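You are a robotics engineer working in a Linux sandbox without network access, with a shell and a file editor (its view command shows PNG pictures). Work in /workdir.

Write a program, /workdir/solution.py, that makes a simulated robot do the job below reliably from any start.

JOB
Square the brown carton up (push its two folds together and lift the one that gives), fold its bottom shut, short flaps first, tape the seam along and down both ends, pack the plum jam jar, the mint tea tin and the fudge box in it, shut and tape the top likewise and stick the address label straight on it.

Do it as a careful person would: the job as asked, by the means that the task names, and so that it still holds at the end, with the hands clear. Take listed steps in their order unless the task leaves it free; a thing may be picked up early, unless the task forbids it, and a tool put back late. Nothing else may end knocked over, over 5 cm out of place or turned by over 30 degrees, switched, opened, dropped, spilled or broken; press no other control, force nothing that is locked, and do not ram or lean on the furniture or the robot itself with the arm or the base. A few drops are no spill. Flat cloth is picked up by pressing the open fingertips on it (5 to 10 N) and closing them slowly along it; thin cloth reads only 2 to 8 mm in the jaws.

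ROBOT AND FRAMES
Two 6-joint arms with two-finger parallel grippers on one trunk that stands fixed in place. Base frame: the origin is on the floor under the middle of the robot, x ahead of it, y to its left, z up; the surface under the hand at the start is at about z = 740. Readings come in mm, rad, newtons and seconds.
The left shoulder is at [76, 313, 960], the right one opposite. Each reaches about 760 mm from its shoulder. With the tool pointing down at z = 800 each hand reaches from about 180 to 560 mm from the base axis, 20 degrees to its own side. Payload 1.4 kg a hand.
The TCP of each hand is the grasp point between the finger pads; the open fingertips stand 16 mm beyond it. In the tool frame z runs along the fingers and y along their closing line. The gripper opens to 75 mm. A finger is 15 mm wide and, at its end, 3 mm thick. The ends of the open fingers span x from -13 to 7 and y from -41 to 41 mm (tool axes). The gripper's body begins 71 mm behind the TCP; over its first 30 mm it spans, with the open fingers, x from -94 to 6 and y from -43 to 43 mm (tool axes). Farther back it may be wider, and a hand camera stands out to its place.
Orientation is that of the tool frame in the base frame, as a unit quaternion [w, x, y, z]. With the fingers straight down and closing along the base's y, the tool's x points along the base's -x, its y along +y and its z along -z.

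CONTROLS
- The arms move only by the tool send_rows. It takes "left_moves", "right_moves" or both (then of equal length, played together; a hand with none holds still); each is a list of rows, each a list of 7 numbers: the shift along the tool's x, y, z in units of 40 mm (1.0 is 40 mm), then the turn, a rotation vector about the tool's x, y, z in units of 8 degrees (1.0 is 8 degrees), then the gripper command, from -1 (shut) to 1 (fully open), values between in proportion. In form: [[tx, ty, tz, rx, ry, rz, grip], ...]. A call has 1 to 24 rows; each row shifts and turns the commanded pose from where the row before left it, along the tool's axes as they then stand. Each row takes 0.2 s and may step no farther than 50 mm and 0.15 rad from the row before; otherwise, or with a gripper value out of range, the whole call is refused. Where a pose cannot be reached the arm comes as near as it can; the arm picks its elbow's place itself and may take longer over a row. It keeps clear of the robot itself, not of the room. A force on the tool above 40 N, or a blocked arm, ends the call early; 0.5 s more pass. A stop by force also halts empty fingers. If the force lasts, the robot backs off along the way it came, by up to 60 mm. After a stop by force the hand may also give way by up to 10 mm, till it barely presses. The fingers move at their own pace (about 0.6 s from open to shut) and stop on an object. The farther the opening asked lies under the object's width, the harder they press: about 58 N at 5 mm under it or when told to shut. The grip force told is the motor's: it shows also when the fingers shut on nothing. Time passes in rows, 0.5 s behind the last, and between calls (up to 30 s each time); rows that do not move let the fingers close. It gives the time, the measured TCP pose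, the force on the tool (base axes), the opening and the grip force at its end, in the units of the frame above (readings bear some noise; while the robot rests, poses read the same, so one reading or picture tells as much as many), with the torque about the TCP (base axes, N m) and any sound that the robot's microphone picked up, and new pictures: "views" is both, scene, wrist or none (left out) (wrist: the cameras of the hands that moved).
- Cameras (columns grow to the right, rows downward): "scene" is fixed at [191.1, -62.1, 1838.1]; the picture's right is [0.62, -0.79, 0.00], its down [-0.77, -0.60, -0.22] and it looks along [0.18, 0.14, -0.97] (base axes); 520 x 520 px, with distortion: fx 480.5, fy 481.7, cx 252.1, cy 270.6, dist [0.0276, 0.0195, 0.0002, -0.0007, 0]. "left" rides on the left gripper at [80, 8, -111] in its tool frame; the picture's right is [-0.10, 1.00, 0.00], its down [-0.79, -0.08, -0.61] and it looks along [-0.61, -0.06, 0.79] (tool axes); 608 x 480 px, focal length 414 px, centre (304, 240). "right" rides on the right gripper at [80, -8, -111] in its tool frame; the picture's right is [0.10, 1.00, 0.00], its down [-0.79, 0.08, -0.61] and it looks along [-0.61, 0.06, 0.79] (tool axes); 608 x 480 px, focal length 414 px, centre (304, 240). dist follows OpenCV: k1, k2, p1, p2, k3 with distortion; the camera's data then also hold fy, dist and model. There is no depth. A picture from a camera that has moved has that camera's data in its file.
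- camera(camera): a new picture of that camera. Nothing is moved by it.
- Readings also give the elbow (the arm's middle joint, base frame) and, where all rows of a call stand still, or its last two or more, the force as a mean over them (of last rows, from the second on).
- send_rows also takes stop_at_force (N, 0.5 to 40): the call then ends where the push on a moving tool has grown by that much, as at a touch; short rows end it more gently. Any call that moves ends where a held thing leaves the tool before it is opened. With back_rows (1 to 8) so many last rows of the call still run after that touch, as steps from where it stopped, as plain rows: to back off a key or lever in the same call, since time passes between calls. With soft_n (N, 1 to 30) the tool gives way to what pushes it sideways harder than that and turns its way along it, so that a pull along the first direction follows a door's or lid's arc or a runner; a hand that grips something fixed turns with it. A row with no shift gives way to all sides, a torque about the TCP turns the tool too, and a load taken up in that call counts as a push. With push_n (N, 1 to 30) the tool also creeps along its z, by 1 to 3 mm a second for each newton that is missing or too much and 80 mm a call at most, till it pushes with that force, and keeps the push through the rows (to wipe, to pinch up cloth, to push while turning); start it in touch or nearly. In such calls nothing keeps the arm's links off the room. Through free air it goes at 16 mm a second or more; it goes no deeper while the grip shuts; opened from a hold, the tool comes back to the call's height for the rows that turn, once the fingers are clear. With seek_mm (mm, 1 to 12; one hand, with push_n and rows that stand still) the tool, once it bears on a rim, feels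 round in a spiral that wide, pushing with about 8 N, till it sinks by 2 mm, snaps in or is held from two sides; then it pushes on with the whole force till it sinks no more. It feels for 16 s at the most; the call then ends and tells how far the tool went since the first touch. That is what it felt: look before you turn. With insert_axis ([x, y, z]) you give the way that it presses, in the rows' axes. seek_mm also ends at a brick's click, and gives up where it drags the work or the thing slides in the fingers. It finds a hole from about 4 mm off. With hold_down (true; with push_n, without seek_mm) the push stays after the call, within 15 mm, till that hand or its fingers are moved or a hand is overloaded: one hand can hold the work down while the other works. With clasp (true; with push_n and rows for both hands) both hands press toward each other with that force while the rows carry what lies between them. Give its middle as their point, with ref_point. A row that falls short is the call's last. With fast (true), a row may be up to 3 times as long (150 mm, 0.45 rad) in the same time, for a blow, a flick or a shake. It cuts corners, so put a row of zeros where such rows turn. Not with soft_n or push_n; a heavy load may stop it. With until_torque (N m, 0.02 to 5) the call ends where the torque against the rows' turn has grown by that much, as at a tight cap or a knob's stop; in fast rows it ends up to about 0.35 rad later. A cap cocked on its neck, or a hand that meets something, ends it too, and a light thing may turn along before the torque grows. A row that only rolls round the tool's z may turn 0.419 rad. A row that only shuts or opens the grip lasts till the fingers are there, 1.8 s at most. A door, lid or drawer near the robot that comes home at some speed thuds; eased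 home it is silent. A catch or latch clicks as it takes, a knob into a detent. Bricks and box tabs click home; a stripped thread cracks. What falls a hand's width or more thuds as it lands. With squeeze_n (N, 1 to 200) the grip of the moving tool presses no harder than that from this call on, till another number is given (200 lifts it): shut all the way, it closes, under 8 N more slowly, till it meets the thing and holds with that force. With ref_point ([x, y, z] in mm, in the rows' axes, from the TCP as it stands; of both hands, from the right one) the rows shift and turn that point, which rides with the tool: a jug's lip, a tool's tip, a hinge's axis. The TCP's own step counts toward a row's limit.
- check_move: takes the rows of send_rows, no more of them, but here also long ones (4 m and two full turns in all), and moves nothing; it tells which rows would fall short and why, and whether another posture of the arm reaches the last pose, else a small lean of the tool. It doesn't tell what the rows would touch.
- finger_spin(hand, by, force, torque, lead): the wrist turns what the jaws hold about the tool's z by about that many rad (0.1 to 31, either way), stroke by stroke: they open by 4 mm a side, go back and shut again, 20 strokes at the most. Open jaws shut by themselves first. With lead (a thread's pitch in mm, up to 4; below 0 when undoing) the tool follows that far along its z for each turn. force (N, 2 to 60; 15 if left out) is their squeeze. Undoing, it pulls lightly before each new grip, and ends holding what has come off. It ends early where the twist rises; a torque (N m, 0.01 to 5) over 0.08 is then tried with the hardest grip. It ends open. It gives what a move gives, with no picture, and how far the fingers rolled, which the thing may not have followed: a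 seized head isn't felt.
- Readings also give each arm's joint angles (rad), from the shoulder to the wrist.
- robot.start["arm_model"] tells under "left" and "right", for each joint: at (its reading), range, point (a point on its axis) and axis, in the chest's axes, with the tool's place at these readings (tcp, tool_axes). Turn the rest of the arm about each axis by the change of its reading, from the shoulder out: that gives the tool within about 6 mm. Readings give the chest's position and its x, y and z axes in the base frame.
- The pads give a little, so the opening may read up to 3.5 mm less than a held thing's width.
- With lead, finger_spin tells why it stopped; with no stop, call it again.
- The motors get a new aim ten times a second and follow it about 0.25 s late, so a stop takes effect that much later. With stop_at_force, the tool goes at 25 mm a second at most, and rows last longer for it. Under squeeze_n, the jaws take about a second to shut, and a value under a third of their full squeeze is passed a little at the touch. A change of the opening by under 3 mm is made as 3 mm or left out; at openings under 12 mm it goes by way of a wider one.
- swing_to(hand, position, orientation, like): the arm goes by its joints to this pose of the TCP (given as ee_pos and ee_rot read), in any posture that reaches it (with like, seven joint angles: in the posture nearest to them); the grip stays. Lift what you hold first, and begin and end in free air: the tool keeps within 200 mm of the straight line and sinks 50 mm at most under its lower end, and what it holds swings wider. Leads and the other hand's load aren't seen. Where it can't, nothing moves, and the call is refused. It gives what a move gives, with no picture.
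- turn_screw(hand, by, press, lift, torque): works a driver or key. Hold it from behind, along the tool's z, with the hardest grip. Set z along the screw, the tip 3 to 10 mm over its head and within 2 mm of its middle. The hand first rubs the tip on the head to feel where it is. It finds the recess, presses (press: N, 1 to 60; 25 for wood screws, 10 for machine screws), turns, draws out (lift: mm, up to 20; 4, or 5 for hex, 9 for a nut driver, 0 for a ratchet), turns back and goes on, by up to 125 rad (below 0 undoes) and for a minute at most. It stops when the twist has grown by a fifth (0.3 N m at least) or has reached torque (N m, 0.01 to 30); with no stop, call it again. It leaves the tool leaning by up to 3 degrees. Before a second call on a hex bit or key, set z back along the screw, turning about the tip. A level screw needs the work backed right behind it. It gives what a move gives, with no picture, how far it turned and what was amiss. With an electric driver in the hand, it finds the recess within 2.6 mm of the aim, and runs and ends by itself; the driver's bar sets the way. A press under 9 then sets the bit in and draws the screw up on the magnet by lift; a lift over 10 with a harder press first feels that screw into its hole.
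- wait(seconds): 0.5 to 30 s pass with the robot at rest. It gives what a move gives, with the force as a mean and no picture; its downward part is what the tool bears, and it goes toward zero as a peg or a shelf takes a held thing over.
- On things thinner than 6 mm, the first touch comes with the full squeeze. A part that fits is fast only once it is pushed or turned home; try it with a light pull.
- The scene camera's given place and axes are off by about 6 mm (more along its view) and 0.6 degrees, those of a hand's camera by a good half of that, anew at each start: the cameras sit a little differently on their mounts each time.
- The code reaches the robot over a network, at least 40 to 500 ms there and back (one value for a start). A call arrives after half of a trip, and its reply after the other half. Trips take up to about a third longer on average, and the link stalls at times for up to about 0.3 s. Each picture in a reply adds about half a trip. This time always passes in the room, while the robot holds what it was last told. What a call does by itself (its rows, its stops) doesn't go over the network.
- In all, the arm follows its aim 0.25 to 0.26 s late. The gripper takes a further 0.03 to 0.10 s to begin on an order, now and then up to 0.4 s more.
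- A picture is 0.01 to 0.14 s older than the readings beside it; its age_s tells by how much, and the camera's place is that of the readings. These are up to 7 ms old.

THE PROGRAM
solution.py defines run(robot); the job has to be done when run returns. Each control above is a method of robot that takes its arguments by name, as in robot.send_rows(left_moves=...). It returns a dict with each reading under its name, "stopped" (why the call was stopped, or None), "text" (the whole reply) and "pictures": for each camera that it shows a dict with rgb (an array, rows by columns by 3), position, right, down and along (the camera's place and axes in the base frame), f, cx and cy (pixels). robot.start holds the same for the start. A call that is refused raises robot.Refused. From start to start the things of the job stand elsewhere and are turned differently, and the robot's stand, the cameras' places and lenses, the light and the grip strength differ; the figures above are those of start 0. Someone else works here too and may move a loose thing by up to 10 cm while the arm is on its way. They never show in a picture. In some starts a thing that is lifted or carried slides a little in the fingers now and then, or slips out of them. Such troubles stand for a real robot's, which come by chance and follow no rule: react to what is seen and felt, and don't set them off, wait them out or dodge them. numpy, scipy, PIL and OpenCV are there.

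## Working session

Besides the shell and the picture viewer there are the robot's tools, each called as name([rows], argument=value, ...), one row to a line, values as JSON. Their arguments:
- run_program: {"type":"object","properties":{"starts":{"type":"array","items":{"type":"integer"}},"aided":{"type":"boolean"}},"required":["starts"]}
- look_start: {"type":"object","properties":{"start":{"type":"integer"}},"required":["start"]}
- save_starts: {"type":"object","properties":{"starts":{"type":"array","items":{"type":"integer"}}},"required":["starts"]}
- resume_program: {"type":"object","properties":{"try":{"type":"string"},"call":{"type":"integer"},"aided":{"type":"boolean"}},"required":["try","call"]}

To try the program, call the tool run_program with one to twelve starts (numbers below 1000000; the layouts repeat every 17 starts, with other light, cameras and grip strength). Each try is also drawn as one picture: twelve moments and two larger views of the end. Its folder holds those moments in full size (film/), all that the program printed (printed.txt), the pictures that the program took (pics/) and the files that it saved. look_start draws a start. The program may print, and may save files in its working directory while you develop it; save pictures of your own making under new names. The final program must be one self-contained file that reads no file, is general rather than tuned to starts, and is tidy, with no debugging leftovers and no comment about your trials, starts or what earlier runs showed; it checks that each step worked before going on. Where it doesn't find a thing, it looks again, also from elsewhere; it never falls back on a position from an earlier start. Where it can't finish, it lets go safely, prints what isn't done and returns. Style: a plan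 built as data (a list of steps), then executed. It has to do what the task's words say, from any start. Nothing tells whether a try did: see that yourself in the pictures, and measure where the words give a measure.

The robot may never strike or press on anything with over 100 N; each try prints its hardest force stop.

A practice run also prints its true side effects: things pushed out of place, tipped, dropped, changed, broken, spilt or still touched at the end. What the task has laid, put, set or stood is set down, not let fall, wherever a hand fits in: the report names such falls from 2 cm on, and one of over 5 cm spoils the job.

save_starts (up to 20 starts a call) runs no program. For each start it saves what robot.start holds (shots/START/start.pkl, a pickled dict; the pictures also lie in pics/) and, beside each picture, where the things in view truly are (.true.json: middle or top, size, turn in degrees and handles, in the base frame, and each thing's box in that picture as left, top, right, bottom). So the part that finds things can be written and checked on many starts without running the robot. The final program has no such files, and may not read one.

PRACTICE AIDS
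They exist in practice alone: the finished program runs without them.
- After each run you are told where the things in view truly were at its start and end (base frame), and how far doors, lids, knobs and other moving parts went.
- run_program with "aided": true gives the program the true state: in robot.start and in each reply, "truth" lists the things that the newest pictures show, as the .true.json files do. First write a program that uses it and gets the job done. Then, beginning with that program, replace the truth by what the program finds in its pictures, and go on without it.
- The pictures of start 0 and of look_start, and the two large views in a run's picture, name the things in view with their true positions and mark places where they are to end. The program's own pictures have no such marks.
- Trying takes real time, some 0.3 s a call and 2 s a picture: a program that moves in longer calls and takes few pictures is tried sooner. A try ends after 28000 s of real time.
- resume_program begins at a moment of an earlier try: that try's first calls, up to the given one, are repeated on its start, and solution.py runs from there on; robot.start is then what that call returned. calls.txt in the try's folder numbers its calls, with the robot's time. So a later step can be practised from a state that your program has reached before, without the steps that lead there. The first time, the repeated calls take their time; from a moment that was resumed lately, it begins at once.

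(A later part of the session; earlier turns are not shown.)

```bash
cd /workdir && cat src/square.py src/turn.py src/flaps.py
```

```text
# ---------------------------------------------------------------- squaring the carton

TABLE_FRICTION = 0.55
FLAP_END = HALF_DEPTH[0] + FLAP
LOOSENED, PAST_SQUARE, FULLY_BENT = 44.0, 104.0, 135.0
BUT_CARTON = dict(but=("arm", "carton"), touching=("table",))


def lying(place, shear):
    return Carton(lying_pose(place, shear), shear)


def along_short_wall(shear, radius=SHORT, out=BOARD):
    """A point on the short wall that rises, in the frame of the wall that lies on the table."""
    return vec(0, -LONG / 2 - radius * cos(shear) - out * sin(shear), TABLE + BOARD + radius * sin(shear) - out * cos(shear))


def to_far_fold(shear):
    return unit(vec(0, LONG + SHORT * cos(shear), -SHORT * sin(shear)))


def drag(way):
    return 5 * (1.1 * TABLE_FRICTION * unit(way[2] - way[1] + 1e-6) - Z)


def plan_slide(job, carton, goal):
    start, end, paths = flat(*carton.base()), flat(*goal), {}
    top = TABLE + 2 * BOARD + SHORT * sin(carton.shear) * vec(0.2, 1)
    for hand, y, z in zip(HANDS, (80, -150), top):
        spots = np.array([[apply(F, (x, y, z + up)) for F, up in ((start, 50), (start, 0), (end, 0), (end, 50))]
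                          for x in (0, 45, 95)])
        options = touch_at(spots[:, None], Z, ATTITUDES[:, None]).reshape(-1, 4, 4, 4)
        other = body("left", ik("left", paths["left"]), 0).reshape(-1, 4) if paths else None
        paths[hand] = job.best(hand, options, 0, np.add.outer((0, 0.2, 0.5), LEAN / 60).ravel(), other=other, push=drag(spots[0]),
                               but=("carton",) if paths else ("arm", "carton"), touching=("table",))
    return paths


def slide(job, goal):
    """Press on the flat carton with both hands and draw it to the goal."""
    paths = plan_slide(job, job.carton, goal)
    job.reach({h: P[0] for h, P in paths.items()}, 0)
    job.move(step=8, hold=1, **{h: [P[1], loaded(h, P[1], -5 * Z), *loaded(h, P[1:3], drag(P[:, :3, 3]))] for h, P in paths.items()})
    job.move(step=12, **{h: [loaded(h, P[2], -3 * Z), P[2], P[3]] for h, P in paths.items()})


def plan_loosening(job, carton):
    F = flat(*carton.base())
    slant, lean, side = grid((17, 22, 27, 32), range(0, 61, 10), (1, -1))
    pin = apply(F, (-FLAP_END - 9, -15, TABLE + 3))
    left, = job.best("left", toes(pin, F[:3, 0], slant, lean, side)[:, None], 0,
                     abs(slant - 27) / 20 + abs(lean - 15) / 100, want=12, push=-11 * Z, **BUT_CARTON)
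    along, slant, lean, side = grid((-34, -20), (21, 28, 35, 42), range(0, 61, 10), (1, -1))
    folds = apply(F, vec(0, -LONG / 2 - SHORT - 10, TABLE + 3) + np.outer(along, X))
    right, = job.best("right", toes(folds, F[:3, 1], slant, lean, side)[:, None], 0,
                      abs(slant - 42) / 30 + abs(lean - 10) / 60 + abs(along + 20) / 100, want=12, **BUT_CARTON)
    job.need_table(pin, folds[0])
    return dict(left=left, right=right)


def loosen(job):
    """Dead flat, the folds only lock when pushed: hold the lower flap by its bare rim and raise the free fold."""
    ahead, across = flat(*job.carton.base())[:3, :2].T
    poses = plan_loosening(job, job.carton)
    job.reach({h: shifted(T, 40 * Z) for h, T in poses.items()}, 0)
    left, right = job.feel_down(**poses).values()
    job.move(step=6, left=[shifted(left, 6 * Z), shifted(left, 6 * Z - 18 * ahead)], right=[shifted(right, 2 * Z)] * 2)
    job.ease(left=shifted(left, 6 * Z + 3 * ahead))
    job.move(step=3, hold=1, left=shifted(left, 6 * Z + 15 * ahead))
    pin = pose(job.arms["left"].pose[:3, 3] - 3 * Z, left[:3, :3])
    job.move(step=4, hold=1, left=[pin, loaded("left", pin, ahead - 11 * Z, TOE)])
    pinned = 1.3 < (apply(job.arms["left"].pose, TOE) - apply(left, TOE))[2] < 6.5
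    right = shifted(right, 1.5 * Z + 9 * across)
    turn = flat(0, 0, bearing(ahead))[:3, :3]

    def lifted(shear):
        push = min(2 + shear / 6, 6) * turn @ to_far_fold(shear)
        way = turn @ (along_short_wall(shear) - along_short_wall(2))
        return loaded("right", shifted(right, way), push + Z, TOE), loaded("left", pin, ahead - 11 * Z - push * vec(0.5, 0.5, 0), TOE)

    if pinned:
        job.move(step=3, right=right)
        arc = [lifted(s) for s in np.linspace(2, LOOSENED, 8)]
        job.move(step=6, hold=3, right=[a[0] for a in arc], left=[a[1] for a in arc])
        job.move(step=10, right=[a[0] for a in arc[:1:-1]], left=[a[1] for a in arc[:1:-1]])
    job.move(step=10, left=[pin, shifted(pin, 6 * Z - 15 * ahead), shifted(pin, 50 * Z - 25 * ahead)],
             right=[shifted(right, 20 * Z - 5 * across), shifted(right, 25 * Z - 10 * across), shifted(right, 60 * Z - 10 * across)])
    if not pinned:
        raise Failed("the fingertip missed the lower flap's rim")


def plan_bending(job, carton, shear):
    """The right hand's way with the free fold as the carton is bent to that shear, and the shears on it."""
    F = flat(*carton.base())
    shears = np.linspace(carton.shear, shear, int(shear - carton.shear) // 7 + 2)
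    for s in shears[::-5]:
        job.need_room(lying(carton.base(), s).shapes(), 8)
    spots = [along_short_wall(s) + vec(-15, -3, -12) if s < 90 else along_short_wall(s, SHORT - 12, BOARD + 3) - 15 * X
             for s in shears]
    spots = apply(F, [spots[0] - 10 * Y] + spots)
    spots[:, 2] = np.maximum(spots[:, 2], TABLE + 6)
    slant, lean, side = grid((2, 8, 14, 20), range(0, 61, 10), (1, -1))
    options = np.stack([toes(p, F[:3, 1], slant, lean, side) for p in spots], 1)
    return job.best("right", options, 0, abs(slant - 14) / 20 + abs(lean - 10) / 100, want=12, **BUT_CARTON), shears


def bend(job, left, press, right, shears, seconds):
    """While the left hand holds, the right one pushes the free fold along its arc, and lets it back."""
    turn = rz(job.carton.base()[2])
    job.reach(dict(right=shifted(right[0], 45 * Z)), 0)
    job.ease(right=right[0])
    dips = np.interp(shears, (0, 90, FULLY_BENT), (-4, 27, 65))
    sizes = np.interp(shears, (shears[0], shears[0] + 25, 100, 125, FULLY_BENT), (2, 6.5, 5.5, 6, 10))
    pushes = [size * turn @ vec(0, cos(dip), -sin(dip)) for size, dip in zip(sizes, dips)]
    job.move(step=7, hold=1, right=[loaded("right", shifted(T, 4 * turn @ Y), f, TOE) for T, f in zip(right[1:], pushes)],
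             left=[loaded("left", left, -press * Z - f * vec(0.6, 0.6, 0), TOE) for f in pushes])
    job.call("wait", seconds=seconds)
    back = right[1:][shears > shears[-1] - 62][::-1]
    job.move(step=8, right=[*back, shifted(back[-1], 45 * Z - 15 * turn @ Y)])
    job.move(step=10, left=[left, shifted(left, -15 * left[:3, 2] + 5 * Z), shifted(left, -70 * left[:3, 2])])


def plan_pushing(job, carton):
    F = flat(*carton.base())
    stop = apply(F, (-15, LONG / 2 + 8, TABLE + 3))
    job.need_table(stop)
    slant, lean, side = grid((22, 30, 38, 46), range(0, 61, 10), (1, -1))
    left, = job.best("left", toes(stop, -F[:3, 1], slant, lean, side)[:, None], 0, abs(slant - 42) / 25 + lean / 100,
                     want=12, push=-9 * Z, **BUT_CARTON)
    return left, *plan_bending(job, carton, PAST_SQUARE)


def push_folds(job):
    """One hand stops a fold; the other pushes the opposite fold towards it and lifts it till the carton is square."""
    left, *way = plan_pushing(job, job.carton)
    job.reach(dict(left=shifted(left, 40 * Z)), 0)
    left = job.feel_down(left=left)["left"]
    job.move(step=8, left=loaded("left", left, -9 * Z, TOE))
    bend(job, left, 9, *way, 3)


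def plan_setting(job, carton):
    place = carton.base()
    depth, k = grid((15, 28, 40), range(len(ATTITUDES)))
    R = ATTITUDES[k.astype(int)]
    spots = apply(flat(*place), np.c_[depth - FLAP_END, 0 * k + 15, 0 * k + TABLE + BOARD])
    touch = touch_at(spots, Z, R)
    options = np.stack([shifted(touch, 25 * Z - 60 * R[:, :, 2]), shifted(touch, 20 * Z), touch], 1)
    walls = [lying(place, s).shapes(but=(0, 4)) for s in (carton.shear, carton.shear, FULLY_BENT)]
    walls[2] += walls[0]
    left = job.best("left", options, 0, (40 - depth) / 40 + LEAN[k.astype(int)] / 80, want=12, also=walls, push=-14 * Z, **BUT_CARTON)
    return left, *plan_bending(job, carton, FULLY_BENT)


def set_square(job):
    """The creases spring back, so hold the carton down from inside and bend it well past square."""
    left, *way = plan_setting(job, job.carton)
    job.reach(dict(left=left[0]), 0)
    job.move(step=10, left=[left[1], left[2], loaded("left", left[2], -13 * Z)])
    bend(job, left[2], 13, *way, 15)

# ---------------------------------------------------------------- turning the carton

CLAMP_DIP = 0.19  # fingers that point down more steeply slide on a wall
CLAMP_OPENING, CLAMP_FORCE, CARTON_WEIGHT, SLIDING_FRICTION = 50.0, 7.0, 1.5, 0.3


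def upright(place, shut_below=False):
    """The frame of a carton that stands at place (x, y, yaw), on its open flaps or on its shut end."""
    return flat(*place, TABLE + (HALF_DEPTH[0] + BOARD if shut_below else FLAP_END))


def corners(carton):
    return np.vstack([apply(b.T, grid((-1, 1), (-1, 1), (-1, 1)).T * b.half) for b in carton.shapes()])


def tumbling(carton, goal, lifts):
    """The carton on its way to the goal, its lowest corner that high over the table."""
    way = [Carton(blend(carton.T, goal, s), carton.shear, carton.flaps) for s in np.linspace(0, 1, len(lifts))]
    for c, lift in zip(way, lifts):
        c.T = shifted(c.T, (TABLE + lift - corners(c)[:, 2].min()) * Z)
    return way


def plan_standing_up(job, carton, place):
    return job.best_of(lambda turn: plan_swinging_up(job, carton, upright(place) @ turned(rz(turn))), zip((0, 180)))


def plan_swinging_up(job, carton, goal):
    way = tumbling(carton, goal, (0, 5, 15, 20, 20, 15, 0))
    for c in way[1:]:
        job.need_room(c.shapes(), 10)
    job.need_table(*corners(way[-1]))
    along, slant, side, first, last = grid((-35, 0, 35), range(-80, 81, 10), (0, 180), (-8, -16, -24), (-8, 0, 8, 14))
    cost = abs(along) / 100 + abs(slant) / 120 + abs(first) / 40 + abs(last) / 20
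    grasp = pinches(along, slant, side)
    bends = np.outer((1, 0.6, 0.2, 0, 0, 0, 0), first) + np.outer((0, 0, 0, 0, 0.3, 0.7, 1), last)
    poses = [c.frames()[6] @ turned(rx(-b)) @ grasp for c, b in zip(way, bends)]
    poses[0] = pose((way[0].frames()[6] @ grasp)[:, :3, 3], poses[0][:, :3, :3])
    paths = np.stack([poses[0] @ pose(-60 * Z), *poses, poses[-1] @ pose(-60 * Z)], 1)
    walls = [c.shapes(but=(6,)) for c in (way[0], *way, way[-1])]
    return job.best_of(lambda hand: (hand, job.best(hand, paths, 40, cost, also=walls, but=("arm", "carton"))), zip(HANDS))


def stand_up(job, place):
    """Pinch the upper long flap of the bottom and stand the carton on its other end."""
    hand, path = plan_standing_up(job, job.carton, place)
    job.park(OTHER[hand])
    job.travel(hand, path[0], 40)
    job.ease(**{hand: path[1]})
    job.grasp(hand, 1, 7, "flap", path[0])
    job.move(step=14, turn=4, hold=1, **{hand: path[2:-1]})
    job.expect(Carton(upright(place), job.carton.shear))
    job.release(hand, 30, path[-1])


def plan_clamping(job, carton, goal, level, lift):
    """Both hands' ways as they clamp the long walls: one with open fingers turns the carton, the other is its pivot."""
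    way = tumbling(carton, goal, lift * vec(0, 0.7, 1, 1, 1, 0.7, 0))
    for c in way[1:]:
        job.need_room(c.shapes(), 10)
    job.need_table(*(corners(way[-1]) * 0.7 + goal[:3, 3] * 0.3))
    stages, off = [way[0], *way, way[-1]], np.outer(np.r_[35, np.zeros(len(way)), 35], Z)
    shares, walls = np.r_[0, np.linspace(0, 1, len(way)), 1], [c.shapes() for c in stages]

    def faces(hand):
        out = -SIDE[hand] * np.sign(carton.T[1, 1]) * Y
        return np.array([c.T for c in stages]) @ pose(out * (SHORT / 2 + BOARD) + level * Z, axes_zx(out, X))

    def driving(hand):
        spin, *keys = grid(range(0, 360, 15), *[(-40, -26, -14, -7, 0, 7, 14, 26, 40)] * 3)
        tilts = np.array(keys).T @ [np.interp(shares, (0, 0.5, 1), k) for k in np.eye(3)]
        paths = faces(hand) @ touch_at(off, Z, rz(spin)[:, None] @ ry(tilts) @ FINGERS_DOWN)
        cost = np.abs(tilts).max(1) / 90 + np.ptp(tilts, axis=1) / 120 + 30 * np.maximum(-paths[..., 2, 2].min(1) - CLAMP_DIP, 0)
        return job.best(hand, paths[cost < 4], CLAMP_OPENING, cost[cost < 4], also=walls, but=("arm", "carton"))

    def pivoting(hand):
        F = faces(hand)
        slant, dip, roll = grid(range(-48, 49, 6), (0, 5, 8, 11), range(-180, 180, 20))
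        R = down(bearing(-F[:, :3, 2].mean(0)) + slant, 90 - dip, roll)
        paths = touch_at((F @ pose(off))[:, :3, 3], F[:, :3, 2], R[:, None])
        return job.best(hand, paths, 0, abs(slant) / 70 + dip / 60, also=walls, but=("arm", "carton"))

    def plan(driver):
        pivot = pivoting(OTHER[driver])
        return way[-1], driver, {driver: driving(driver), OTHER[driver]: pivot}

    return job.best_of(plan, zip(HANDS))


def clamp_and_carry(job, carton, driver, paths, drag):
    """Clamp the carton between the hands and lead it along the paths against a force of drag."""
    job.reach({h: P[0] for h, P in paths.items()}, {driver: CLAMP_OPENING, OTHER[driver]: 0})
    job.ease(**{h: blend(P[1], P[0], 0.15) for h, P in paths.items()})
    inward = {h: unit(carried(paths[OTHER[h]], TIP) - carried(paths[h], TIP)) for h in HANDS}
    pressing = {h: loaded(h, P, CLAMP_FORCE * inward[h]) for h, P in paths.items()}
    leading = {h: loaded(h, P, CLAMP_FORCE * inward[h] + drag / 2) for h, P in paths.items()}
    job.move(step=6, hold=1, **{h: [paths[h][1], pressing[h][1]] for h in HANDS})
    job.move(step=12, turn=4, hold=1, **{h: [*leading[h][1:-1], shifted(pressing[h][-2], -4 * Z)] for h in HANDS})
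    job.move(step=8, **{h: paths[h][-2:] for h in HANDS})
    job.expect(carton)


def plan_setting_down(job, carton, places):
    """From its end, the carton goes on to stand on its taped bottom."""
    options = [(flat(*place) @ turned(ry(180)), level) for place in places for level in (-34, -40)]
    return job.best_of(lambda goal, level: plan_clamping(job, carton, goal, level, 14), options, 3)


def turn_on_end(job, places):
    def plan(x, y, yaw, level):
        first = plan_clamping(job, job.carton, flat(x, y, yaw) @ turned(ry(90)), level, 14)
        plan_setting_down(job, first[0], places[:3])
        return first

    options = nearest(grid(range(440, 521, 20), range(-20, 61, 20), (-20, -10, 0), (-20, -34)).T, (480, 40, -10, -20))
    clamp_and_carry(job, *job.best_of(plan, options[:40], 3), CARTON_WEIGHT * Z)


def turn_open_end_up(job, places):
    carton, driver, paths = plan_setting_down(job, job.carton, places)
    clamp_and_carry(job, Carton(carton.T @ turned(ry(180)), 90, np.roll(carton.flaps, 4)), driver, paths, CARTON_WEIGHT * Z)


def shift_carton(job, places, weight):
    """Slide the upright carton to the first of the places where it can be brought."""
    options = [(flat(*place), level) for place in places for level in (34, 20)]
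    carton, driver, paths = job.best_of(lambda goal, level: plan_clamping(job, job.carton, goal, level, 0), options, 2)
    way = carton.T[:3, 3] - job.carton.T[:3, 3]
    clamp_and_carry(job, carton, driver, paths, SLIDING_FRICTION * weight * way / max(norm(way), 10))

# ---------------------------------------------------------------- folding the flaps

FOLD_FORCE = np.array([(12.5, 9, 10.5), (8.5, 5.5, 3.8)] * 2)  # at 28, 55 and 85 degrees
FOLD_TO = vec(90, 104, 90, 104)
PUSH_RADIUS = vec(60, 56, 60, 56)
SPRING_BACK, SHUT = vec(14, 28, 42, 58), -5
STRADDLE, CREASE_DEPTH, CREASE_TO = 64.0, 34.0, 168.0
CATCH_ANGLE = 41.0  # from here on a long flap keeps the short ones down


def folded(carton, angles):
    """The carton with flaps at these angles; a short flap wedges it square as it goes in."""
    flaps = carton.flaps.copy()
    flaps[list(angles)] = list(angles.values())
    slack = np.clip((80 - flaps[[1, 3]].max()) / max(80 - carton.flaps[[1, 3]].max(), 1), 0.3, 1)
    return Carton(carton.T, 90 + (carton.shear - 90) * slack, flaps)


def pinches(along, slant, side, depth=22):
    """Grasps of a flap, in its frame."""
    return pose(np.c_[along, 0 * along - BOARD / 2, 0 * along + FLAP - depth], ry(slant) @ rz(side) @ FINGERS_DOWN)


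def finger_edges(opening):
    """Both ends of each edge of the fingers' front parts, one finger after the other."""
    end = np.array([(6.5, 0, 15.5), (6.5, 3, 15.5), (-5.5, 3, 15.5), (-5.5, 0, 15.5)]) + opening / 2 * Y
    root = np.array([(6.5, 0, -40), (6.5, 20, -40), (-57, 20, -40), (-57, 0, -40)]) + opening / 2 * Y
    edges = np.array([np.vstack([end, end]), np.vstack([np.roll(end, 1, 0), root])])
    return np.hstack([edges, edges * vec(1, -1, 1)])


def underside(R, opening, inward):
    """The fingers' lowest corner, and the height of their underside over it at every 2 mm inward from there."""
    edges = finger_edges(opening)
    toe = edges[0, (edges[0] @ R[:, 2, :, None])[..., 0].argmin(1)]
    a, b = (edges[:, None] - toe[:, None]) @ np.swapaxes(R, 1, 2)
    share = (np.arange(0, 25, 2)[:, None, None] - a @ inward) / ((b - a) @ inward + 1e-9)
    return toe, np.where(abs(share - 0.5) <= 0.501, a[..., 2] + share * (b - a)[..., 2], 99).min(-1).T


def plan_fold(job, hand, opening, carton, k, places=(-30, 0, 30)):
    """A hand's way with a flap: it bears down on the flap's edge, so that the table holds the carton, then on its face."""
    start = carton.flaps[k]
    angles = np.r_[start, start, start + (FOLD_TO[k] - start) * np.linspace(0, 1, 10) ** 1.2, FOLD_TO[k] - SPRING_BACK]
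    stages = [folded(carton, {k: a}) for a in angles]
    faces = np.array([c.frames()[4 + k] for c in stages])
    poses = tip_at(apply(faces[0], FLAP * Z), ATTITUDES)
    sink = give(hand, poses, Z) * FOLD_FORCE[k, 0]
    usable = (margin(ik(hand, poses)) > 0) & (sink < 90)
    if not usable.any():
        raise Failed(f"the {hand} hand does not reach the flap")
    attitudes = ATTITUDES[usable]
    toe, heights = underside(attitudes, opening, carton.frames()[k, :3, 1])
    slopes = np.minimum(np.degrees(np.arctan(np.diff(heights) / 2)), 90 - start)
    ledge = np.cumprod(slopes <= 40, 1)
    half = ledge.sum(1) // 2 * 2
    rating = (12 - half) / 6 + np.maximum((slopes * ledge).max(1) - 20, 0) / 20 + sink[usable] / 120
    tilt, along, n = grid((-20, 0, 20), places, np.flatnonzero((half >= 6) & (heights.min(1) > -0.1)))
    n = n.astype(int)
    R = np.stack([from_rotvec(np.outer(tilt * np.clip(a / 90, 0, 1), faces[0, :3, 0])) @ attitudes[n] for a in angles], 1)
    over, under = half[n, None], heights[n, half[n] // 2, None]
    on_face = np.clip((np.maximum.accumulate(angles) - 74) / (FOLD_TO[k] - 78), 0, 1) if start < 66 else np.ones(len(angles))
    radius = (FLAP - over * sin(angles) - under * cos(angles)) * (1 - on_face) + PUSH_RADIUS[k] * on_face
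    radius -= (np.maximum.accumulate(angles) - angles) / 8
    edges = np.linspace(*finger_edges(opening), 9).reshape(-1, 3)
    edges = (edges - toe[n, None])[:, None] @ (np.swapaxes(R, -1, -2) @ faces[:, :3, :3])
    stand_off = np.maximum(np.where(edges[..., 2] < FLAP - radius[..., None], edges[..., 1], 0).max(-1),
                           (over * cos(angles) - under * sin(angles)) * (1 - on_face))
    spots = np.stack(np.broadcast_arrays(along[:, None], -BOARD - stand_off, radius), -1)
    paths = faces @ pose(spots) @ turned(np.swapaxes(faces[:, :3, :3], 1, 2) @ R) @ pose(-toe[n, None])
    paths[:, :2] = shifted(paths[:, :2], np.outer((40, 8), Z))
    cost = rating[n] + abs(tilt) / 100 + abs(along) / 150 + stand_off[:, SHUT] / 12
    cost += np.sum(((stand_off < 0.5) & (angles < 68))[:, :SHUT], 1) / 2
    avoid = [c.shapes(but=(4 + k,) if k % 2 else (4, 5, 6, 7) if a > 60 else (4 + k, 5, 7)) for c, a in zip(stages, angles)]
    return hand, opening, job.best(hand, paths, opening, cost, want=10, avoid=avoid, but=("arm", "carton")), angles


def plan_crease(job, hand, carton, k):
    """The jaws go down astride a short wall, the inner finger taking the flap along, and pinch the fold."""
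    def plan(tilt):
        along, slant, side = grid(range(-48, 49, 8), range(-50, 51, 5), (0, 180))
        R = rx(-tilt) @ ry(slant) @ rz(side) @ FINGERS_DOWN
        across = rx(-tilt) @ Y
        inner = np.array([(0, 44, 85), (0, 44, 42), (0, 36, -26), CREASE_DEPTH * vec(0, sin(CREASE_TO), cos(CREASE_TO))])
        narrow = max(inner[-1] @ across, 6) + 2 * BOARD
        way = inner - np.outer((STRADDLE, STRADDLE, STRADDLE, narrow - 2 * BOARD), across) / 2
        paths = carton.frames()[k] @ tip_at(way + HALF_DEPTH[k] * Z + along[:, None, None] * X, R[:, None])
        cost = abs(along) / 150 + abs(slant) / 100 + abs(tilt) / 40
        avoid = [carton.shapes(but=(k, 4 + k))] * 4
        return hand, narrow, job.best(hand, paths, STRADDLE - 10, cost, want=18, avoid=avoid, but=("arm", "carton"))

    return job.best_of(plan, zip(range(-8, 33, 8)))


def plan_hold_down(job, hand, carton, short, k, others):
    """A fingertip's way to press a half open short flap down and to leave it under long flap k."""
    angles = np.linspace(carton.flaps[short], 94, 4)[[0, 0, 0, 1, 2, 3, 3, 3]]
    faces = np.array([folded(carton, {short: a}).frames()[4 + short] for a in angles])
    along, n = grid((-36, -24, -12, 0, 12, 24, 36), np.flatnonzero(LEAN <= 60))
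    R = ATTITUDES[n.astype(int), None]
    spots = carried(faces, np.c_[along, 0 * along - BOARD, 0 * along + 52]).swapaxes(0, 1)
    paths = touch_at(spots + np.outer((50, 8, 0, 0, 0, 0, 20, 35), Z), -faces[:, :3, 1], R)
    paths = paths @ pose(np.outer((25, 0, 0, 0, 0, 0, 10, 50), -Z))
    standing_by = carton.shapes(but=(4 + short,))
    coming = [folded(carton, {k: a}).shapes()[4 + k] for a in (30, 48, 65)]
    return job.best(hand, paths, 0, abs(along) / 200, want=20, avoid=[standing_by] * 5 + [standing_by + coming] * 3,
                    also=[[folded(carton, {short: a}).shapes()[4 + short]] for a in angles], but=("carton",), other=others)


def plan_first_long_flap(job, carton, short):
    def plan(hand, opening, k):
        away = np.sign(carton.frames()[k, :3, 0] @ carton.frames()[short, :3, 1])
        fold = plan_fold(job, hand, opening, folded(carton, {short: 90}), k, away * vec(30, 55, 75))
        others = body(hand, ik(hand, fold[2][:SHUT][fold[3][:SHUT] < CATCH_ANGLE + 12][::-2]), opening).reshape(-1, 4)
        return k, plan_hold_down(job, OTHER[hand], carton, short, k, others), fold

    return job.best_of(plan, itertools.product(HANDS, (0, 30), (0, 2)))


def press_flap(job, k, hand, opening, path, angles, pause=None):
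    """Press a flap shut, harder where it resists; pause is called when it has come to CATCH_ANGLE."""
    job.travel(hand, path[0], opening)
    job.ease(**{hand: path[1]})
    forces = np.interp(angles, (28, 55, 85), FOLD_FORCE[k]) * np.clip((angles - angles[0] + 8) / (angles[0] + 8), 0, 1)
    forces[SHUT + 1:] = forces[SHUT] * vec(0.5, 0.25, 0, 0)
    toe = finger_edges(opening)[0]
    toe = toe[apply(path[2], toe)[:, 2].argmin()]
    heights = carried(path[2:SHUT + 1], toe)[:, 2]
    first, middle = 2, max(np.abs(angles[:SHUT] - CATCH_ANGLE).argmin(), 2)
    for scale in (1, 1.2, 1.4):
        pressing = np.array([loaded(hand, T, -scale * force * Z) for T, force in zip(path, forces)])
        job.move(step=7, hold=1, **{hand: pressing[first:middle + 1]})
        first, reached = middle, np.interp(-apply(job.arms[hand].pose, toe)[2], -heights, angles[2:SHUT + 1])
        if reached > CATCH_ANGLE - 10:
            break
    if pause:
        pause()
    job.move(step=6, hold=1, **{hand: pressing[middle + 1:SHUT + 1]})
    return [*pressing[SHUT + 1:], shifted(path[-1], 60 * Z)]


def fold_flap(job, k):
    fold = job.best_of(lambda *how: plan_fold(job, *how, job.carton, k), itertools.product(HANDS, (0, 30)))
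    job.park(OTHER[fold[0]])
    job.move(step=12, **{fold[0]: press_flap(job, k, *fold)})


def fold_first_long_flap(job, short):
    """A short flap springs half open, so one hand holds it down until a long one has come over it."""
    k, hold, fold = plan_first_long_flap(job, job.carton, short)
    holder = OTHER[fold[0]]

    def let_go():
        job.move(step=14, **{holder: hold[-2:]})
        job.things["carton"] += folded(job.carton, {k: CATCH_ANGLE + 10}).shapes()[4 + k:5 + k]
        job.park(holder)

    job.park(fold[0])
    job.travel(holder, hold[0], 0)
    job.ease(**{holder: hold[1]})
    job.move(step=7, hold=1, **{holder: [loaded(holder, T, -force * Z) for T, force in zip(hold[2:], (0, 1.3, 2.6, 4))]})
    job.move(step=12, **{fold[0]: press_flap(job, k, *fold, let_go)})
    return k


def crease_flap(job, k):
    """A flap springs back by nearly half, so one that is pinched flat against its wall stays shut."""
    hand, narrow, path = job.best_of(lambda hand: plan_crease(job, hand, job.carton, k), zip(HANDS))
    job.park(OTHER[hand])
    job.travel(hand, path[0], STRADDLE)
    job.ease(**{hand: path[1]})
    job.move(step=8, hold=1, **{hand: loaded(hand, path[2], -2 * Z)})
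    job.move(step=2, hold=1, opening=narrow, ramp=True, squeeze=200, **{hand: path[3]})
    job.move(step=2.5, hold=1, opening=STRADDLE, ramp=True, **{hand: path[2]})
    job.move(step=14, **{hand: path[0]})
```

```bash
cd /workdir && cat src/gun.py src/tape.py src/label.py src/see.py src/survey.py
```

```text
# ---------------------------------------------------------------- the tape gun

# The gun's frame: origin in the handle's middle, x towards the roll, y to its upper side, z up as it lies.
ROLL, ROLLER = vec(130, 25, 0), vec(235, -34, 0)
GUN_LEVEL = TABLE + 29
GUN_WEIGHT, GUN_MIDDLE = 4.0, vec(110, 0, -5)
GUN_BALLS = np.array([(x, 0, 0, 14) for x in range(-48, 60, 20)]
                     + [(*(ROLL + p), 15) for z in (-14, 14) for p in circle(40, z, 10)]
                     + [(*(ROLLER + (x, y, z)), 12) for x, y in ((0, 0), (-10, 14), (-37, 8), (-65, 10)) for z in (-17, 17)])
TAPING_GRASP = pose((38, 0, -6), down(0, 10, 180))


def lying_gun(place):
    return flat(*place, GUN_LEVEL)


def pick_and_place(starts, ends, lift):
    """Hand poses for moving a thing: before the grasp, at it, lifted, over the goal, at it, and withdrawn."""
    return np.stack([starts @ pose(-60 * Z), starts, shifted(starts, lift * Z), shifted(ends, lift * Z), ends,
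                     ends @ pose(-60 * Z)], -3)


def plan_gun_shift(job, start, goal):
    A, B = lying_gun(start), lying_gun(goal)
    way = np.vstack([placed(blend(A, B, s), GUN_BALLS) for s in np.linspace(0.25, 1, 4)])
    if clearance(way, job.shapes(("gun", "table"))) < 12:
        raise Failed("no room for the tape gun")
    job.need_table(*apply(B, [ROLL + 30 * X, ROLL - 50 * Y, ROLL - 50 * X, ROLLER]))
    lean, tilt = grid(range(-20, 51, 10), (0, 3, 6))
    spots = np.outer(np.minimum(1.2 * lean - 2, 22), X) - 4 * Z  # upright fingers have to keep farther from the roll
    grasps = pose(spots, rx(tilt) @ down(0, lean))
    return job.best("right", pick_and_place(A @ grasps, B @ grasps, 14), 55, np.maximum(20 - lean, 0) / 40 + tilt / 6,
                    but=("gun", "arm"), touching=("table",))


def plan_gun_grasp(job, place):
    T = lying_gun(place) @ TAPING_GRASP
    return job.best("right", np.array([[T @ pose(-60 * Z), T, shifted(T, 110 * Z)]]), 55, but=("gun", "arm"), touching=("table",))


def gun_spot(job, home):
    """A place near the gun's own where it can be taken the other way round, as taping needs."""
    dx, dy, yaw = grid(range(-60, 141, 20), range(-120, 61, 20), range(20, 91, 10))
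    spots = home + np.c_[dx, dy, yaw]
    grasps = lying_gun(spots.T) @ TAPING_GRASP
    cost = norm((spots - home) * (1, 1, 2)) / 400 - np.minimum(margin(ik("right", grasps)), 0.3) / 0.15
    return job.best_place(spots[np.argsort(cost)][:300], lambda spot: (plan_gun_grasp(job, spot), plan_gun_shift(job, home, spot)), 6)


def take_handle(job, above, T):
    job.ease(right=T)
    job.grasp("right", 15, 27, "gun", above)
    job.arms["right"].weight = GUN_WEIGHT, apply(inv(T) @ lying_gun(job.places["gun"]), GUN_MIDDLE)


def leave_handle(job, T, place):
    job.move(step=8, hold=1, right=T)
    job.release("right", 55, T @ pose(-60 * Z))
    job.put("gun", place)


def shift_gun(job, goal):
    path = approach(job, "right", "gun", 55, lambda: plan_gun_shift(job, job.places["gun"], goal))
    take_handle(job, *path[:2])
    job.move(step=12, turn=5, right=path[2:4])
    leave_handle(job, path[4], goal)


def put_gun_back(job):
    places = nearest(job.gun_home + grid((0, 12, 22), (0, -12, -22), (0,)).T, job.gun_home)
    find(job, "gun")
    if not gun_is_home(job):
        shift_gun(job, job.best_place(places, lambda place: plan_gun_shift(job, job.places["gun"], place), 3))


def gun_is_home(job):
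    off = inv(lying_gun(job.gun_home)) @ lying_gun(job.places["gun"])
    return abs(bearing(off[:, 0])) < 15 and max(norm(apply(off, p) - p) for p in (0 * X, GUN_MIDDLE)) < 38


def take_gun(job):
    find(job, "gun")
    if not can(plan_gun_grasp, job, job.places["gun"]):
        shift_gun(job, gun_spot(job, job.places["gun"]))
    path = approach(job, "right", "gun", 55, lambda: plan_gun_grasp(job, job.places["gun"]))
    take_handle(job, *path[:2])
    job.gun_in_hand = inv(TAPING_GRASP)
    job.arms["right"].load = placed(job.gun_in_hand, GUN_BALLS)
    job.move(step=15, hold=1, right=path[2])
    job.arms["right"].weigh()


def put_gun_down(job):
    T = lying_gun(job.places["gun"]) @ inv(job.gun_in_hand)
    job.travel("right", shifted(T, 70 * Z))
    job.ease(right=shifted(T, 12 * Z))
    leave_handle(job, T, job.places["gun"])


def gun_at(seam, x, z, steep):
    """The gun with its roller at x along the seam and z over it, and its handle raised by steep."""
    R = ry(-np.asarray(steep, float)) @ np.column_stack([-X, Z, Y])
    return seam @ pose(np.stack(np.broadcast_arrays(x, 0, z), -1) - R @ ROLLER, R)

# ---------------------------------------------------------------- taping

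# The roller's way: along the seam, over it, the handle's slope, and the push along the seam and upward.
# It goes round the corners through the air, where under pressure the soft arm would throw it off.
UP_FIRST_END = np.array([(-151, -44, 78, 0, 0), (-136, -44, 78, 0, 0), (-128, -43, 78, 6.7, 0), (-128, -17, 78, 6.7, 0.7),
                         (-136, -11, 78, 0.3, 0.5)])
ONTO_TOP = np.array([(-138, 15, 78, 0, 0.5), (-107, 15, 78, 0.7, 0.3), (-105, 11, 78, 1, 0), (-103, 11, 78, 1.2, -6.2),
                     (-64, 11, 78, 1, -6.2)])
ALONG_TOP = np.array([(5, 11, 60, 0.8, -6), (70, 12, 42, 0.8, -6)])
OFF_TOP = np.array([(86, 12, 34, 0.8, -5), (100, 12, 34, 0.6, -3.5), (101, 14, 34, 0.5, 0), (134, 16, 34, 0.5, 0),
                    (134, -17, 34, 0, -0.7), (122, -17, 34, 0, -0.7)])
DOWN_LAST_END = np.array([(122, -19, 34, -5.6, -1.2), (122, -46, 34, -5.6, -1.8)])
CUT = np.array([(122, -49, 46, -5.6, -1.5), (122, -51, 60, -5.6, -1.5), (125, -51, 60, 0, -0.5), (145, -48, 60, 0, 0)])


def seam_of(carton):
    """The frame on the shut flaps whose x runs along the seam, the way the tape is drawn: towards the robot."""
    T = carton.T @ pose((HALF_DEPTH[0] + BOARD) * Z)
    return T if T[:2, 0] @ (T[:2, 3] - arm_base("right")[:2] * (1, 0.5)) < 0 else T @ turned(rz(180))


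def gun_way(job, seam, keys):
    """The right hand's poses for a stretch of the roller's way, and the aims that give its push."""
    poses = gun_at(seam, *keys.T[:3]) @ inv(job.gun_in_hand)
    pushes = keys[:, 3:] @ seam[:3, (0, 2)].T
    return poses, loaded("right", poses, pushes, apply(job.gun_in_hand, ROLLER))


def gun_bulk(job, seam, *stretches):
    poses = np.vstack(gun_way(job, seam, np.vstack(stretches)))
    return body("right", ik("right", poses), 22, placed(job.gun_in_hand, GUN_BALLS)).reshape(-1, 4)


def plan_hold_shut(job, carton):
    """The left hand's way down onto both long flaps, a fingertip on each."""
    seam = seam_of(carton)
    along, lean, tilt, side = grid(range(30, 81, 10), range(-40, 61, 10), (-8, 0, 8), (0, 180))
    R = seam[:3, :3] @ rx(tilt) @ ry(lean) @ rz(side) @ FINGERS_DOWN
    paths = shifted(touch_at(apply(seam, along[:, None] * X), Z, R)[:, None], np.outer((110, 62, 0), Z))
    cost = abs(tilt) / 16 + np.maximum(give("left", paths[:, 2], Z) - 4, 0) / 3 + along / 150
    return job.best("left", paths, 66, cost, want=25, other=gun_bulk(job, seam, UP_FIRST_END[:3:2], ONTO_TOP[::4]), but=("carton",))


def plan_steadying(job, carton):
    """The left hand's way down onto the taped top, behind the gun."""
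    seam = seam_of(carton)
    along, n = grid(range(-80, 21, 20), np.flatnonzero(LEAN <= 60))
    R = ATTITUDES[n.astype(int)]
    paths = shifted(touch_at(apply(seam, along[:, None] * X), Z, R)[:, None], np.outer((45, 0), Z))
    cost = np.maximum(give("left", paths[:, 1], Z) - 5, 0) / 2 + along / 300 + 0.3
    return job.best("left", paths, 0, cost, want=25, also=[folded(carton, {0: 90, 2: 90}).shapes()] * 2, but=("carton",),
                    other=gun_bulk(job, seam, ALONG_TOP[1:], OFF_TOP[3:4], DOWN_LAST_END[1:], CUT[1:2]))


def plan_gun_run(job, carton):
    poses, aims = gun_way(job, seam_of(carton), np.vstack([UP_FIRST_END, ONTO_TOP, ALONG_TOP, OFF_TOP, DOWN_LAST_END, CUT]))
    job.best("right", poses[None], 22, want=25, but=("arm", "carton", "gun"), load=placed(job.gun_in_hand, GUN_BALLS))
    job.best("right", aims[None], 22, but=("arm", *job.things), want=1e-3, load=NOTHING)


def plan_taping(job, carton):
    plan_gun_run(job, carton)
    return plan_hold_shut(job, carton), plan_steadying(job, carton)


def tape_seam(job):
    """Run the gun up one end, along the seam and down the other end, while the left hand holds the carton."""
    seam = seam_of(job.carton)
    start = gun_way(job, seam, UP_FIRST_END)[0][0]
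    job.travel("right", shifted(start, -30 * seam[:3, 0]))
    job.ease(right=shifted(start, -12 * seam[:3, 0]))
    job.arms["right"].weigh()
    see_gun_in_hand(job)
    hold, steady = plan_taping(job, job.carton)

    def roll(keys):
        job.move(step=7, turn=4, hold=1, right=gun_way(job, seam, keys)[1])

    def brace(T, push):
        job.move(step=6, left=loaded("left", T, push * seam[:3, 0] - 13 * Z))

    job.travel("left", hold[0], 72)
    job.ease(left=hold[1])
    job.move(step=7, hold=1, opening=30, ramp=True, left=loaded("left", hold[2], -12 * Z))
    job.ease(right=gun_way(job, seam, UP_FIRST_END)[0][0])
    held = job.arms["left"].pose
    brace(held, -3)
    roll(UP_FIRST_END)
    brace(held, 0)
    roll(ONTO_TOP)
    job.move(step=10, left=shifted(held, 50 * Z))
    job.expect(folded(job.carton, {0: 90, 2: 90}))
    job.park("left")
    roll(ALONG_TOP)
    job.travel("left", steady[0], 0)
    job.move(step=8, left=steady[1])
    brace(steady[1], 1.5)
    roll(OFF_TOP)
    roll(DOWN_LAST_END)
    roll(CUT)
    job.move(step=10, left=[loaded("left", steady[1], -3 * Z), steady[0]])

# ---------------------------------------------------------------- the address label

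# The label's frame: origin in the middle of the edge that overhangs the feeder, x along the label.
LABEL, LABEL_LEVEL, LABEL_ASIDE = vec(114, 76), TABLE + 75, 24.0
LABEL_PINCH, LABEL_DROOP = 15.0, 12.0
LABEL_BALLS = np.array([(x, 0, z, 14) for x in (-28, 22) for z in (35, 65, 100)], float)


def plan_peeling(job, side):
    dip = np.arange(25.0, 56, 5)
    spots = np.array([(-35, 0, 24), (LABEL_PINCH, 0, 3), (LABEL_PINCH, 0, 40), (LABEL_PINCH + 10, 0, 125)])
    paths = flat(*job.places["feeder"], LABEL_LEVEL) @ tip_at(spots, down(0, 90 - dip, side)[:, None])
    return job.best("right", paths, 34, abs(dip - 30) / 25, but=("arm", "label"), touching=("feeder",))


def plan_laying(job, carton, side):
    """The label's far edge touches first and sticks; then the fingers swing down round it."""
    def plan(aside):
        far = seam_of(carton) @ flat(-LABEL[0] / 2, aside, 180)
        dip = np.arange(30.0, 46, 5)
        slopes = np.outer(dip + LABEL_DROOP, (1, 1, 0.7, 0.45, 0.25, 0.12, 0.12, 0.12))
        spots = (LABEL[0] - LABEL_PINCH) * np.stack([-cos(slopes), 0 * slopes, sin(slopes)], -1)
        spots += [45 * Z, 8 * Z, *np.zeros((4, 3)), (-22, 0, 3), (-50, 0, 25)]
        paths = far @ tip_at(spots, down(0, 90 - dip, side)[:, None])
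        return far, job.best("right", paths, 10, abs(dip - 35) / 30, want=8, but=("arm", "label"), touching=("carton",), load=NOTHING)

    return job.best_of(plan, zip((LABEL_ASIDE, -LABEL_ASIDE)))


def peel_label(job):
    def plan(side):
        plan_laying(job, job.carton, side)
        plan_peeling(job, side)
        return side

    find(job, "feeder")
    side = job.best_of(plan, zip((90, -90)))
    path = approach(job, "right", "feeder", 34, lambda: plan_peeling(job, side))
    job.ease(right=path[1])
    job.grasp("right", -1, 3, "label", path[0])
    job.move(step=8, hold=1, right=path[2:])
    job.arms["right"].load, job.label_side = LABEL_BALLS, side


def lay_label(job):
    far, path = plan_laying(job, job.carton, job.label_side)
    job.travel("right", path[0])
    job.ease(right=path[1])
    job.move(step=6, hold=1, right=path[2:6])
    job.release("right", 10, *path[6:])
    job.label = far @ pose(-LABEL[0] * X)


def press_label(job):
    """Dab the label down from end to end; rubbing would drag the carton along."""
    def plan(hand):
        yaw, lean = grid(range(0, 360, 180), range(-50, 51, 10))
        spots = apply(job.label, np.outer(np.linspace(LABEL[0] - 9, 9, 6), X))
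        R = job.label[:3, :3] @ ry(lean) @ rz(yaw) @ FINGERS_DOWN
        paths = touch_at(spots, Z, R[:, None])
        return hand, job.best(hand, paths, 40, give(hand, paths[:, 0], Z) / 10, but=("arm",), touching=("carton",))

    hand, dabs = job.best_of(plan, zip(HANDS))
    job.park(OTHER[hand])
    job.travel(hand, shifted(dabs[0], 40 * Z), 40)
    way = [P for T in dabs for P in (shifted(T, 14 * Z), T, *[loaded(hand, T, -7 * Z)] * 3, T, shifted(T, 14 * Z))]
    job.move(step=12, **{hand: way + [shifted(dabs[-1], 50 * Z)]})

# ---------------------------------------------------------------- looking for things

SURE = {"tray": 0.17, "feeder": 0.6, "gun": 0.38, "carton": 0.48, FUDGE: 0.3, JAR: 0.38, TIN: 0.4}  # least fit of the colours
MOVED = 140.0
TABLE_SPOTS = [(-230, -400), (-280, 40), (-100, 330), (-120, -250), (-300, -300), (-80, -500), (-50, 100), (80, 400), (-230, 270)]


def locate(job, name, views, centre, reach):
    """Note the thing's place if the pictures show it."""
    place, fit = KINDS[name].search(views, centre, reach)
    if fit > SURE[name]:
        job.put(name, KINDS[name].refine([v for v in views if v.hand], place, job.level(place))[0])
    return fit > SURE[name]


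def look_for(job, name):
    """Go over the table with the hands' cameras till the thing shows."""
    views = [job.look("scene")]
    for spot in apply(job.frame("table"), np.c_[TABLE_SPOTS, np.zeros(len(TABLE_SPOTS))]):
        hand = HANDS[int(spot[1] < 0)]
        with contextlib.suppress(Failed):
            job.park(OTHER[hand])
            views.append(job.look_at(hand, spot, 370, dip=65))
            if locate(job, name, views, job.places["table"], 620):
                return
    raise Failed(f"the {name} is not to be found")


def find(job, name):
    """Look afresh at a thing, from two sides."""
    hand = HANDS[int(job.places[name][1] < 0)]
    job.park(OTHER[hand])
    low, high = KINDS[name].edges.min((0, 1)), KINDS[name].edges.max((0, 1))
    target = apply(job.frame(name), (low + high) / 2)
    yaw, size = bearing(target - arm_base(hand)), norm(high - low)
    views = [job.look_at(hand, target - size / 8 * rz(yaw + turn) @ X, 270 + size / 3, yaw + turn, 62) for turn in (-30, 30)]
    if not locate(job, name, views + [job.look("scene")], job.places[name], MOVED):
        look_for(job, name)


def approach(job, hand, name, opening, plan):
    """Go to the start of the planned way to a thing; gives the way once the thing is seen to be where it leads."""
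    path = plan()
    for _ in range(3):
        job.travel(hand, path[0], opening)
        before = job.frame(name)
        if not see_near(job, hand, name):
            find(job, name)
        elif gap(before, job.frame(name))[0] < 8:
            return job.frame(name) @ inv(before) @ path
        path = plan()
    raise Failed(f"the {name} does not stay in its place")


def see_near(job, hand, name):
    place, fit = KINDS[name].refine([job.look(hand)], job.places[name], job.level(job.places[name]), 3)
    if fit > 0.25:
        job.put(name, place)
    return fit > 0.25


def scene_error(job, view):
    """How the scene's camera truly sits, from the things that the hands' cameras have placed."""
    edges = np.vstack([apply(job.frame(name), KINDS[name].edges) for name in job.places])

    def error(x):
        return pose(view.T[:3, 3] + x[..., :3], from_rotvec(x[..., 3:])) @ pose(-view.T[:3, 3])

    covers = job.shapes(("table", "label", "gun"))
    return error(fit_outline([view], lambda x: carried(inv(error(x)), edges), np.zeros(6), vec(5, 5, 7, 0.6, 0.6, 0.6), lambda x: covers, 20)[0])


def find_things(job):
    hands = [v for v in job.views if v.hand]
    job.put("table", KINDS["table"].refine(hands, KINDS["table"].search(job.views, (550, -150), 400)[0])[0])
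    job.put("leaflet", leaflet_place(job.points, hands))
    names = ("tray", "feeder", "gun", "carton", FUDGE, JAR, TIN)
    for name in [n for n in names if not locate(job, n, job.views, job.places["table"], 620)]:
        look_for(job, name)
    del job.things["unexplored"]
    job.scene_error = scene_error(job, job.views.pop())
    job.gun_home = job.places["gun"]
    job.seen = lying(job.places["carton"], 2)
    job.expect(job.seen)
    see_carton(job)

# ---------------------------------------------------------------- first look round

UNEXPLORED = [standing(flat(500, 0), (2000, 2000, 85)), standing(flat(800, 0), (420, 900, 275)),
              standing(flat(420, -630, -45), (230, 520, 275))]
SURVEY = [  # hand, target, distance, yaw, dip, roll
    ("left", (510, 370, 770), 380, 10, 55, 0),
    ("left", (520, 330, 770), 380, 40, 50, -60),
    ("left", (690, 100, 820), 430, -15, 25, 45),
    ("left", (700, 0, 850), 400, -45, 25, -50),
    ("left", (700, 0, 830), 480, -10, 40, 0),
    ("left", (430, 50, 745), 430, -40, 55, 0),
    ("left", (450, 50, 745), 400, -80, 50, 30),
    ("left", (520, -150, 780), 450, -35, 35, -60),
    ("left", (700, -50, 850), 480, -30, 10, 70),
    ("left", (540, 330, 770), 360, -20, 50, 50),
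    ("right", (420, -480, 760), 400, -25, 55, 0),
    ("right", (480, -330, 780), 370, -30, 50, 50),
    ("right", (500, -290, 790), 350, 20, 55, -50),
    ("right", (690, -100, 820), 430, 15, 25, -45),
    ("right", (700, 0, 850), 400, 45, 25, 50),
    ("right", (700, 0, 830), 480, 10, 40, 0),
    ("right", (430, 0, 745), 430, 40, 55, 0),
    ("right", (450, 0, 745), 400, 80, 50, -30),
    ("right", (700, 50, 850), 480, 30, 10, -70),
    ("right", (470, -400, 770), 380, 0, 45, 0),
]


def survey(job):
    job.things["unexplored"] = UNEXPLORED
    for hand in HANDS:
        job.swing(hand, job.arms[hand].q)
    job.views = [job.look_at(hand, vec(*target), *how) for hand, target, *how in SURVEY]
    job.points = calibrate(job.views, job.arms)
    for hand in HANDS:
        job.park(hand)
    job.views.append(job.look("scene"))
    for camera in (*HANDS, "scene"):
        views = [v for v in job.views if (v.hand or "scene") == camera]
        job.tints[camera] = table_tint(views)
        for view in views:
            view.tint = job.tints[camera]
```

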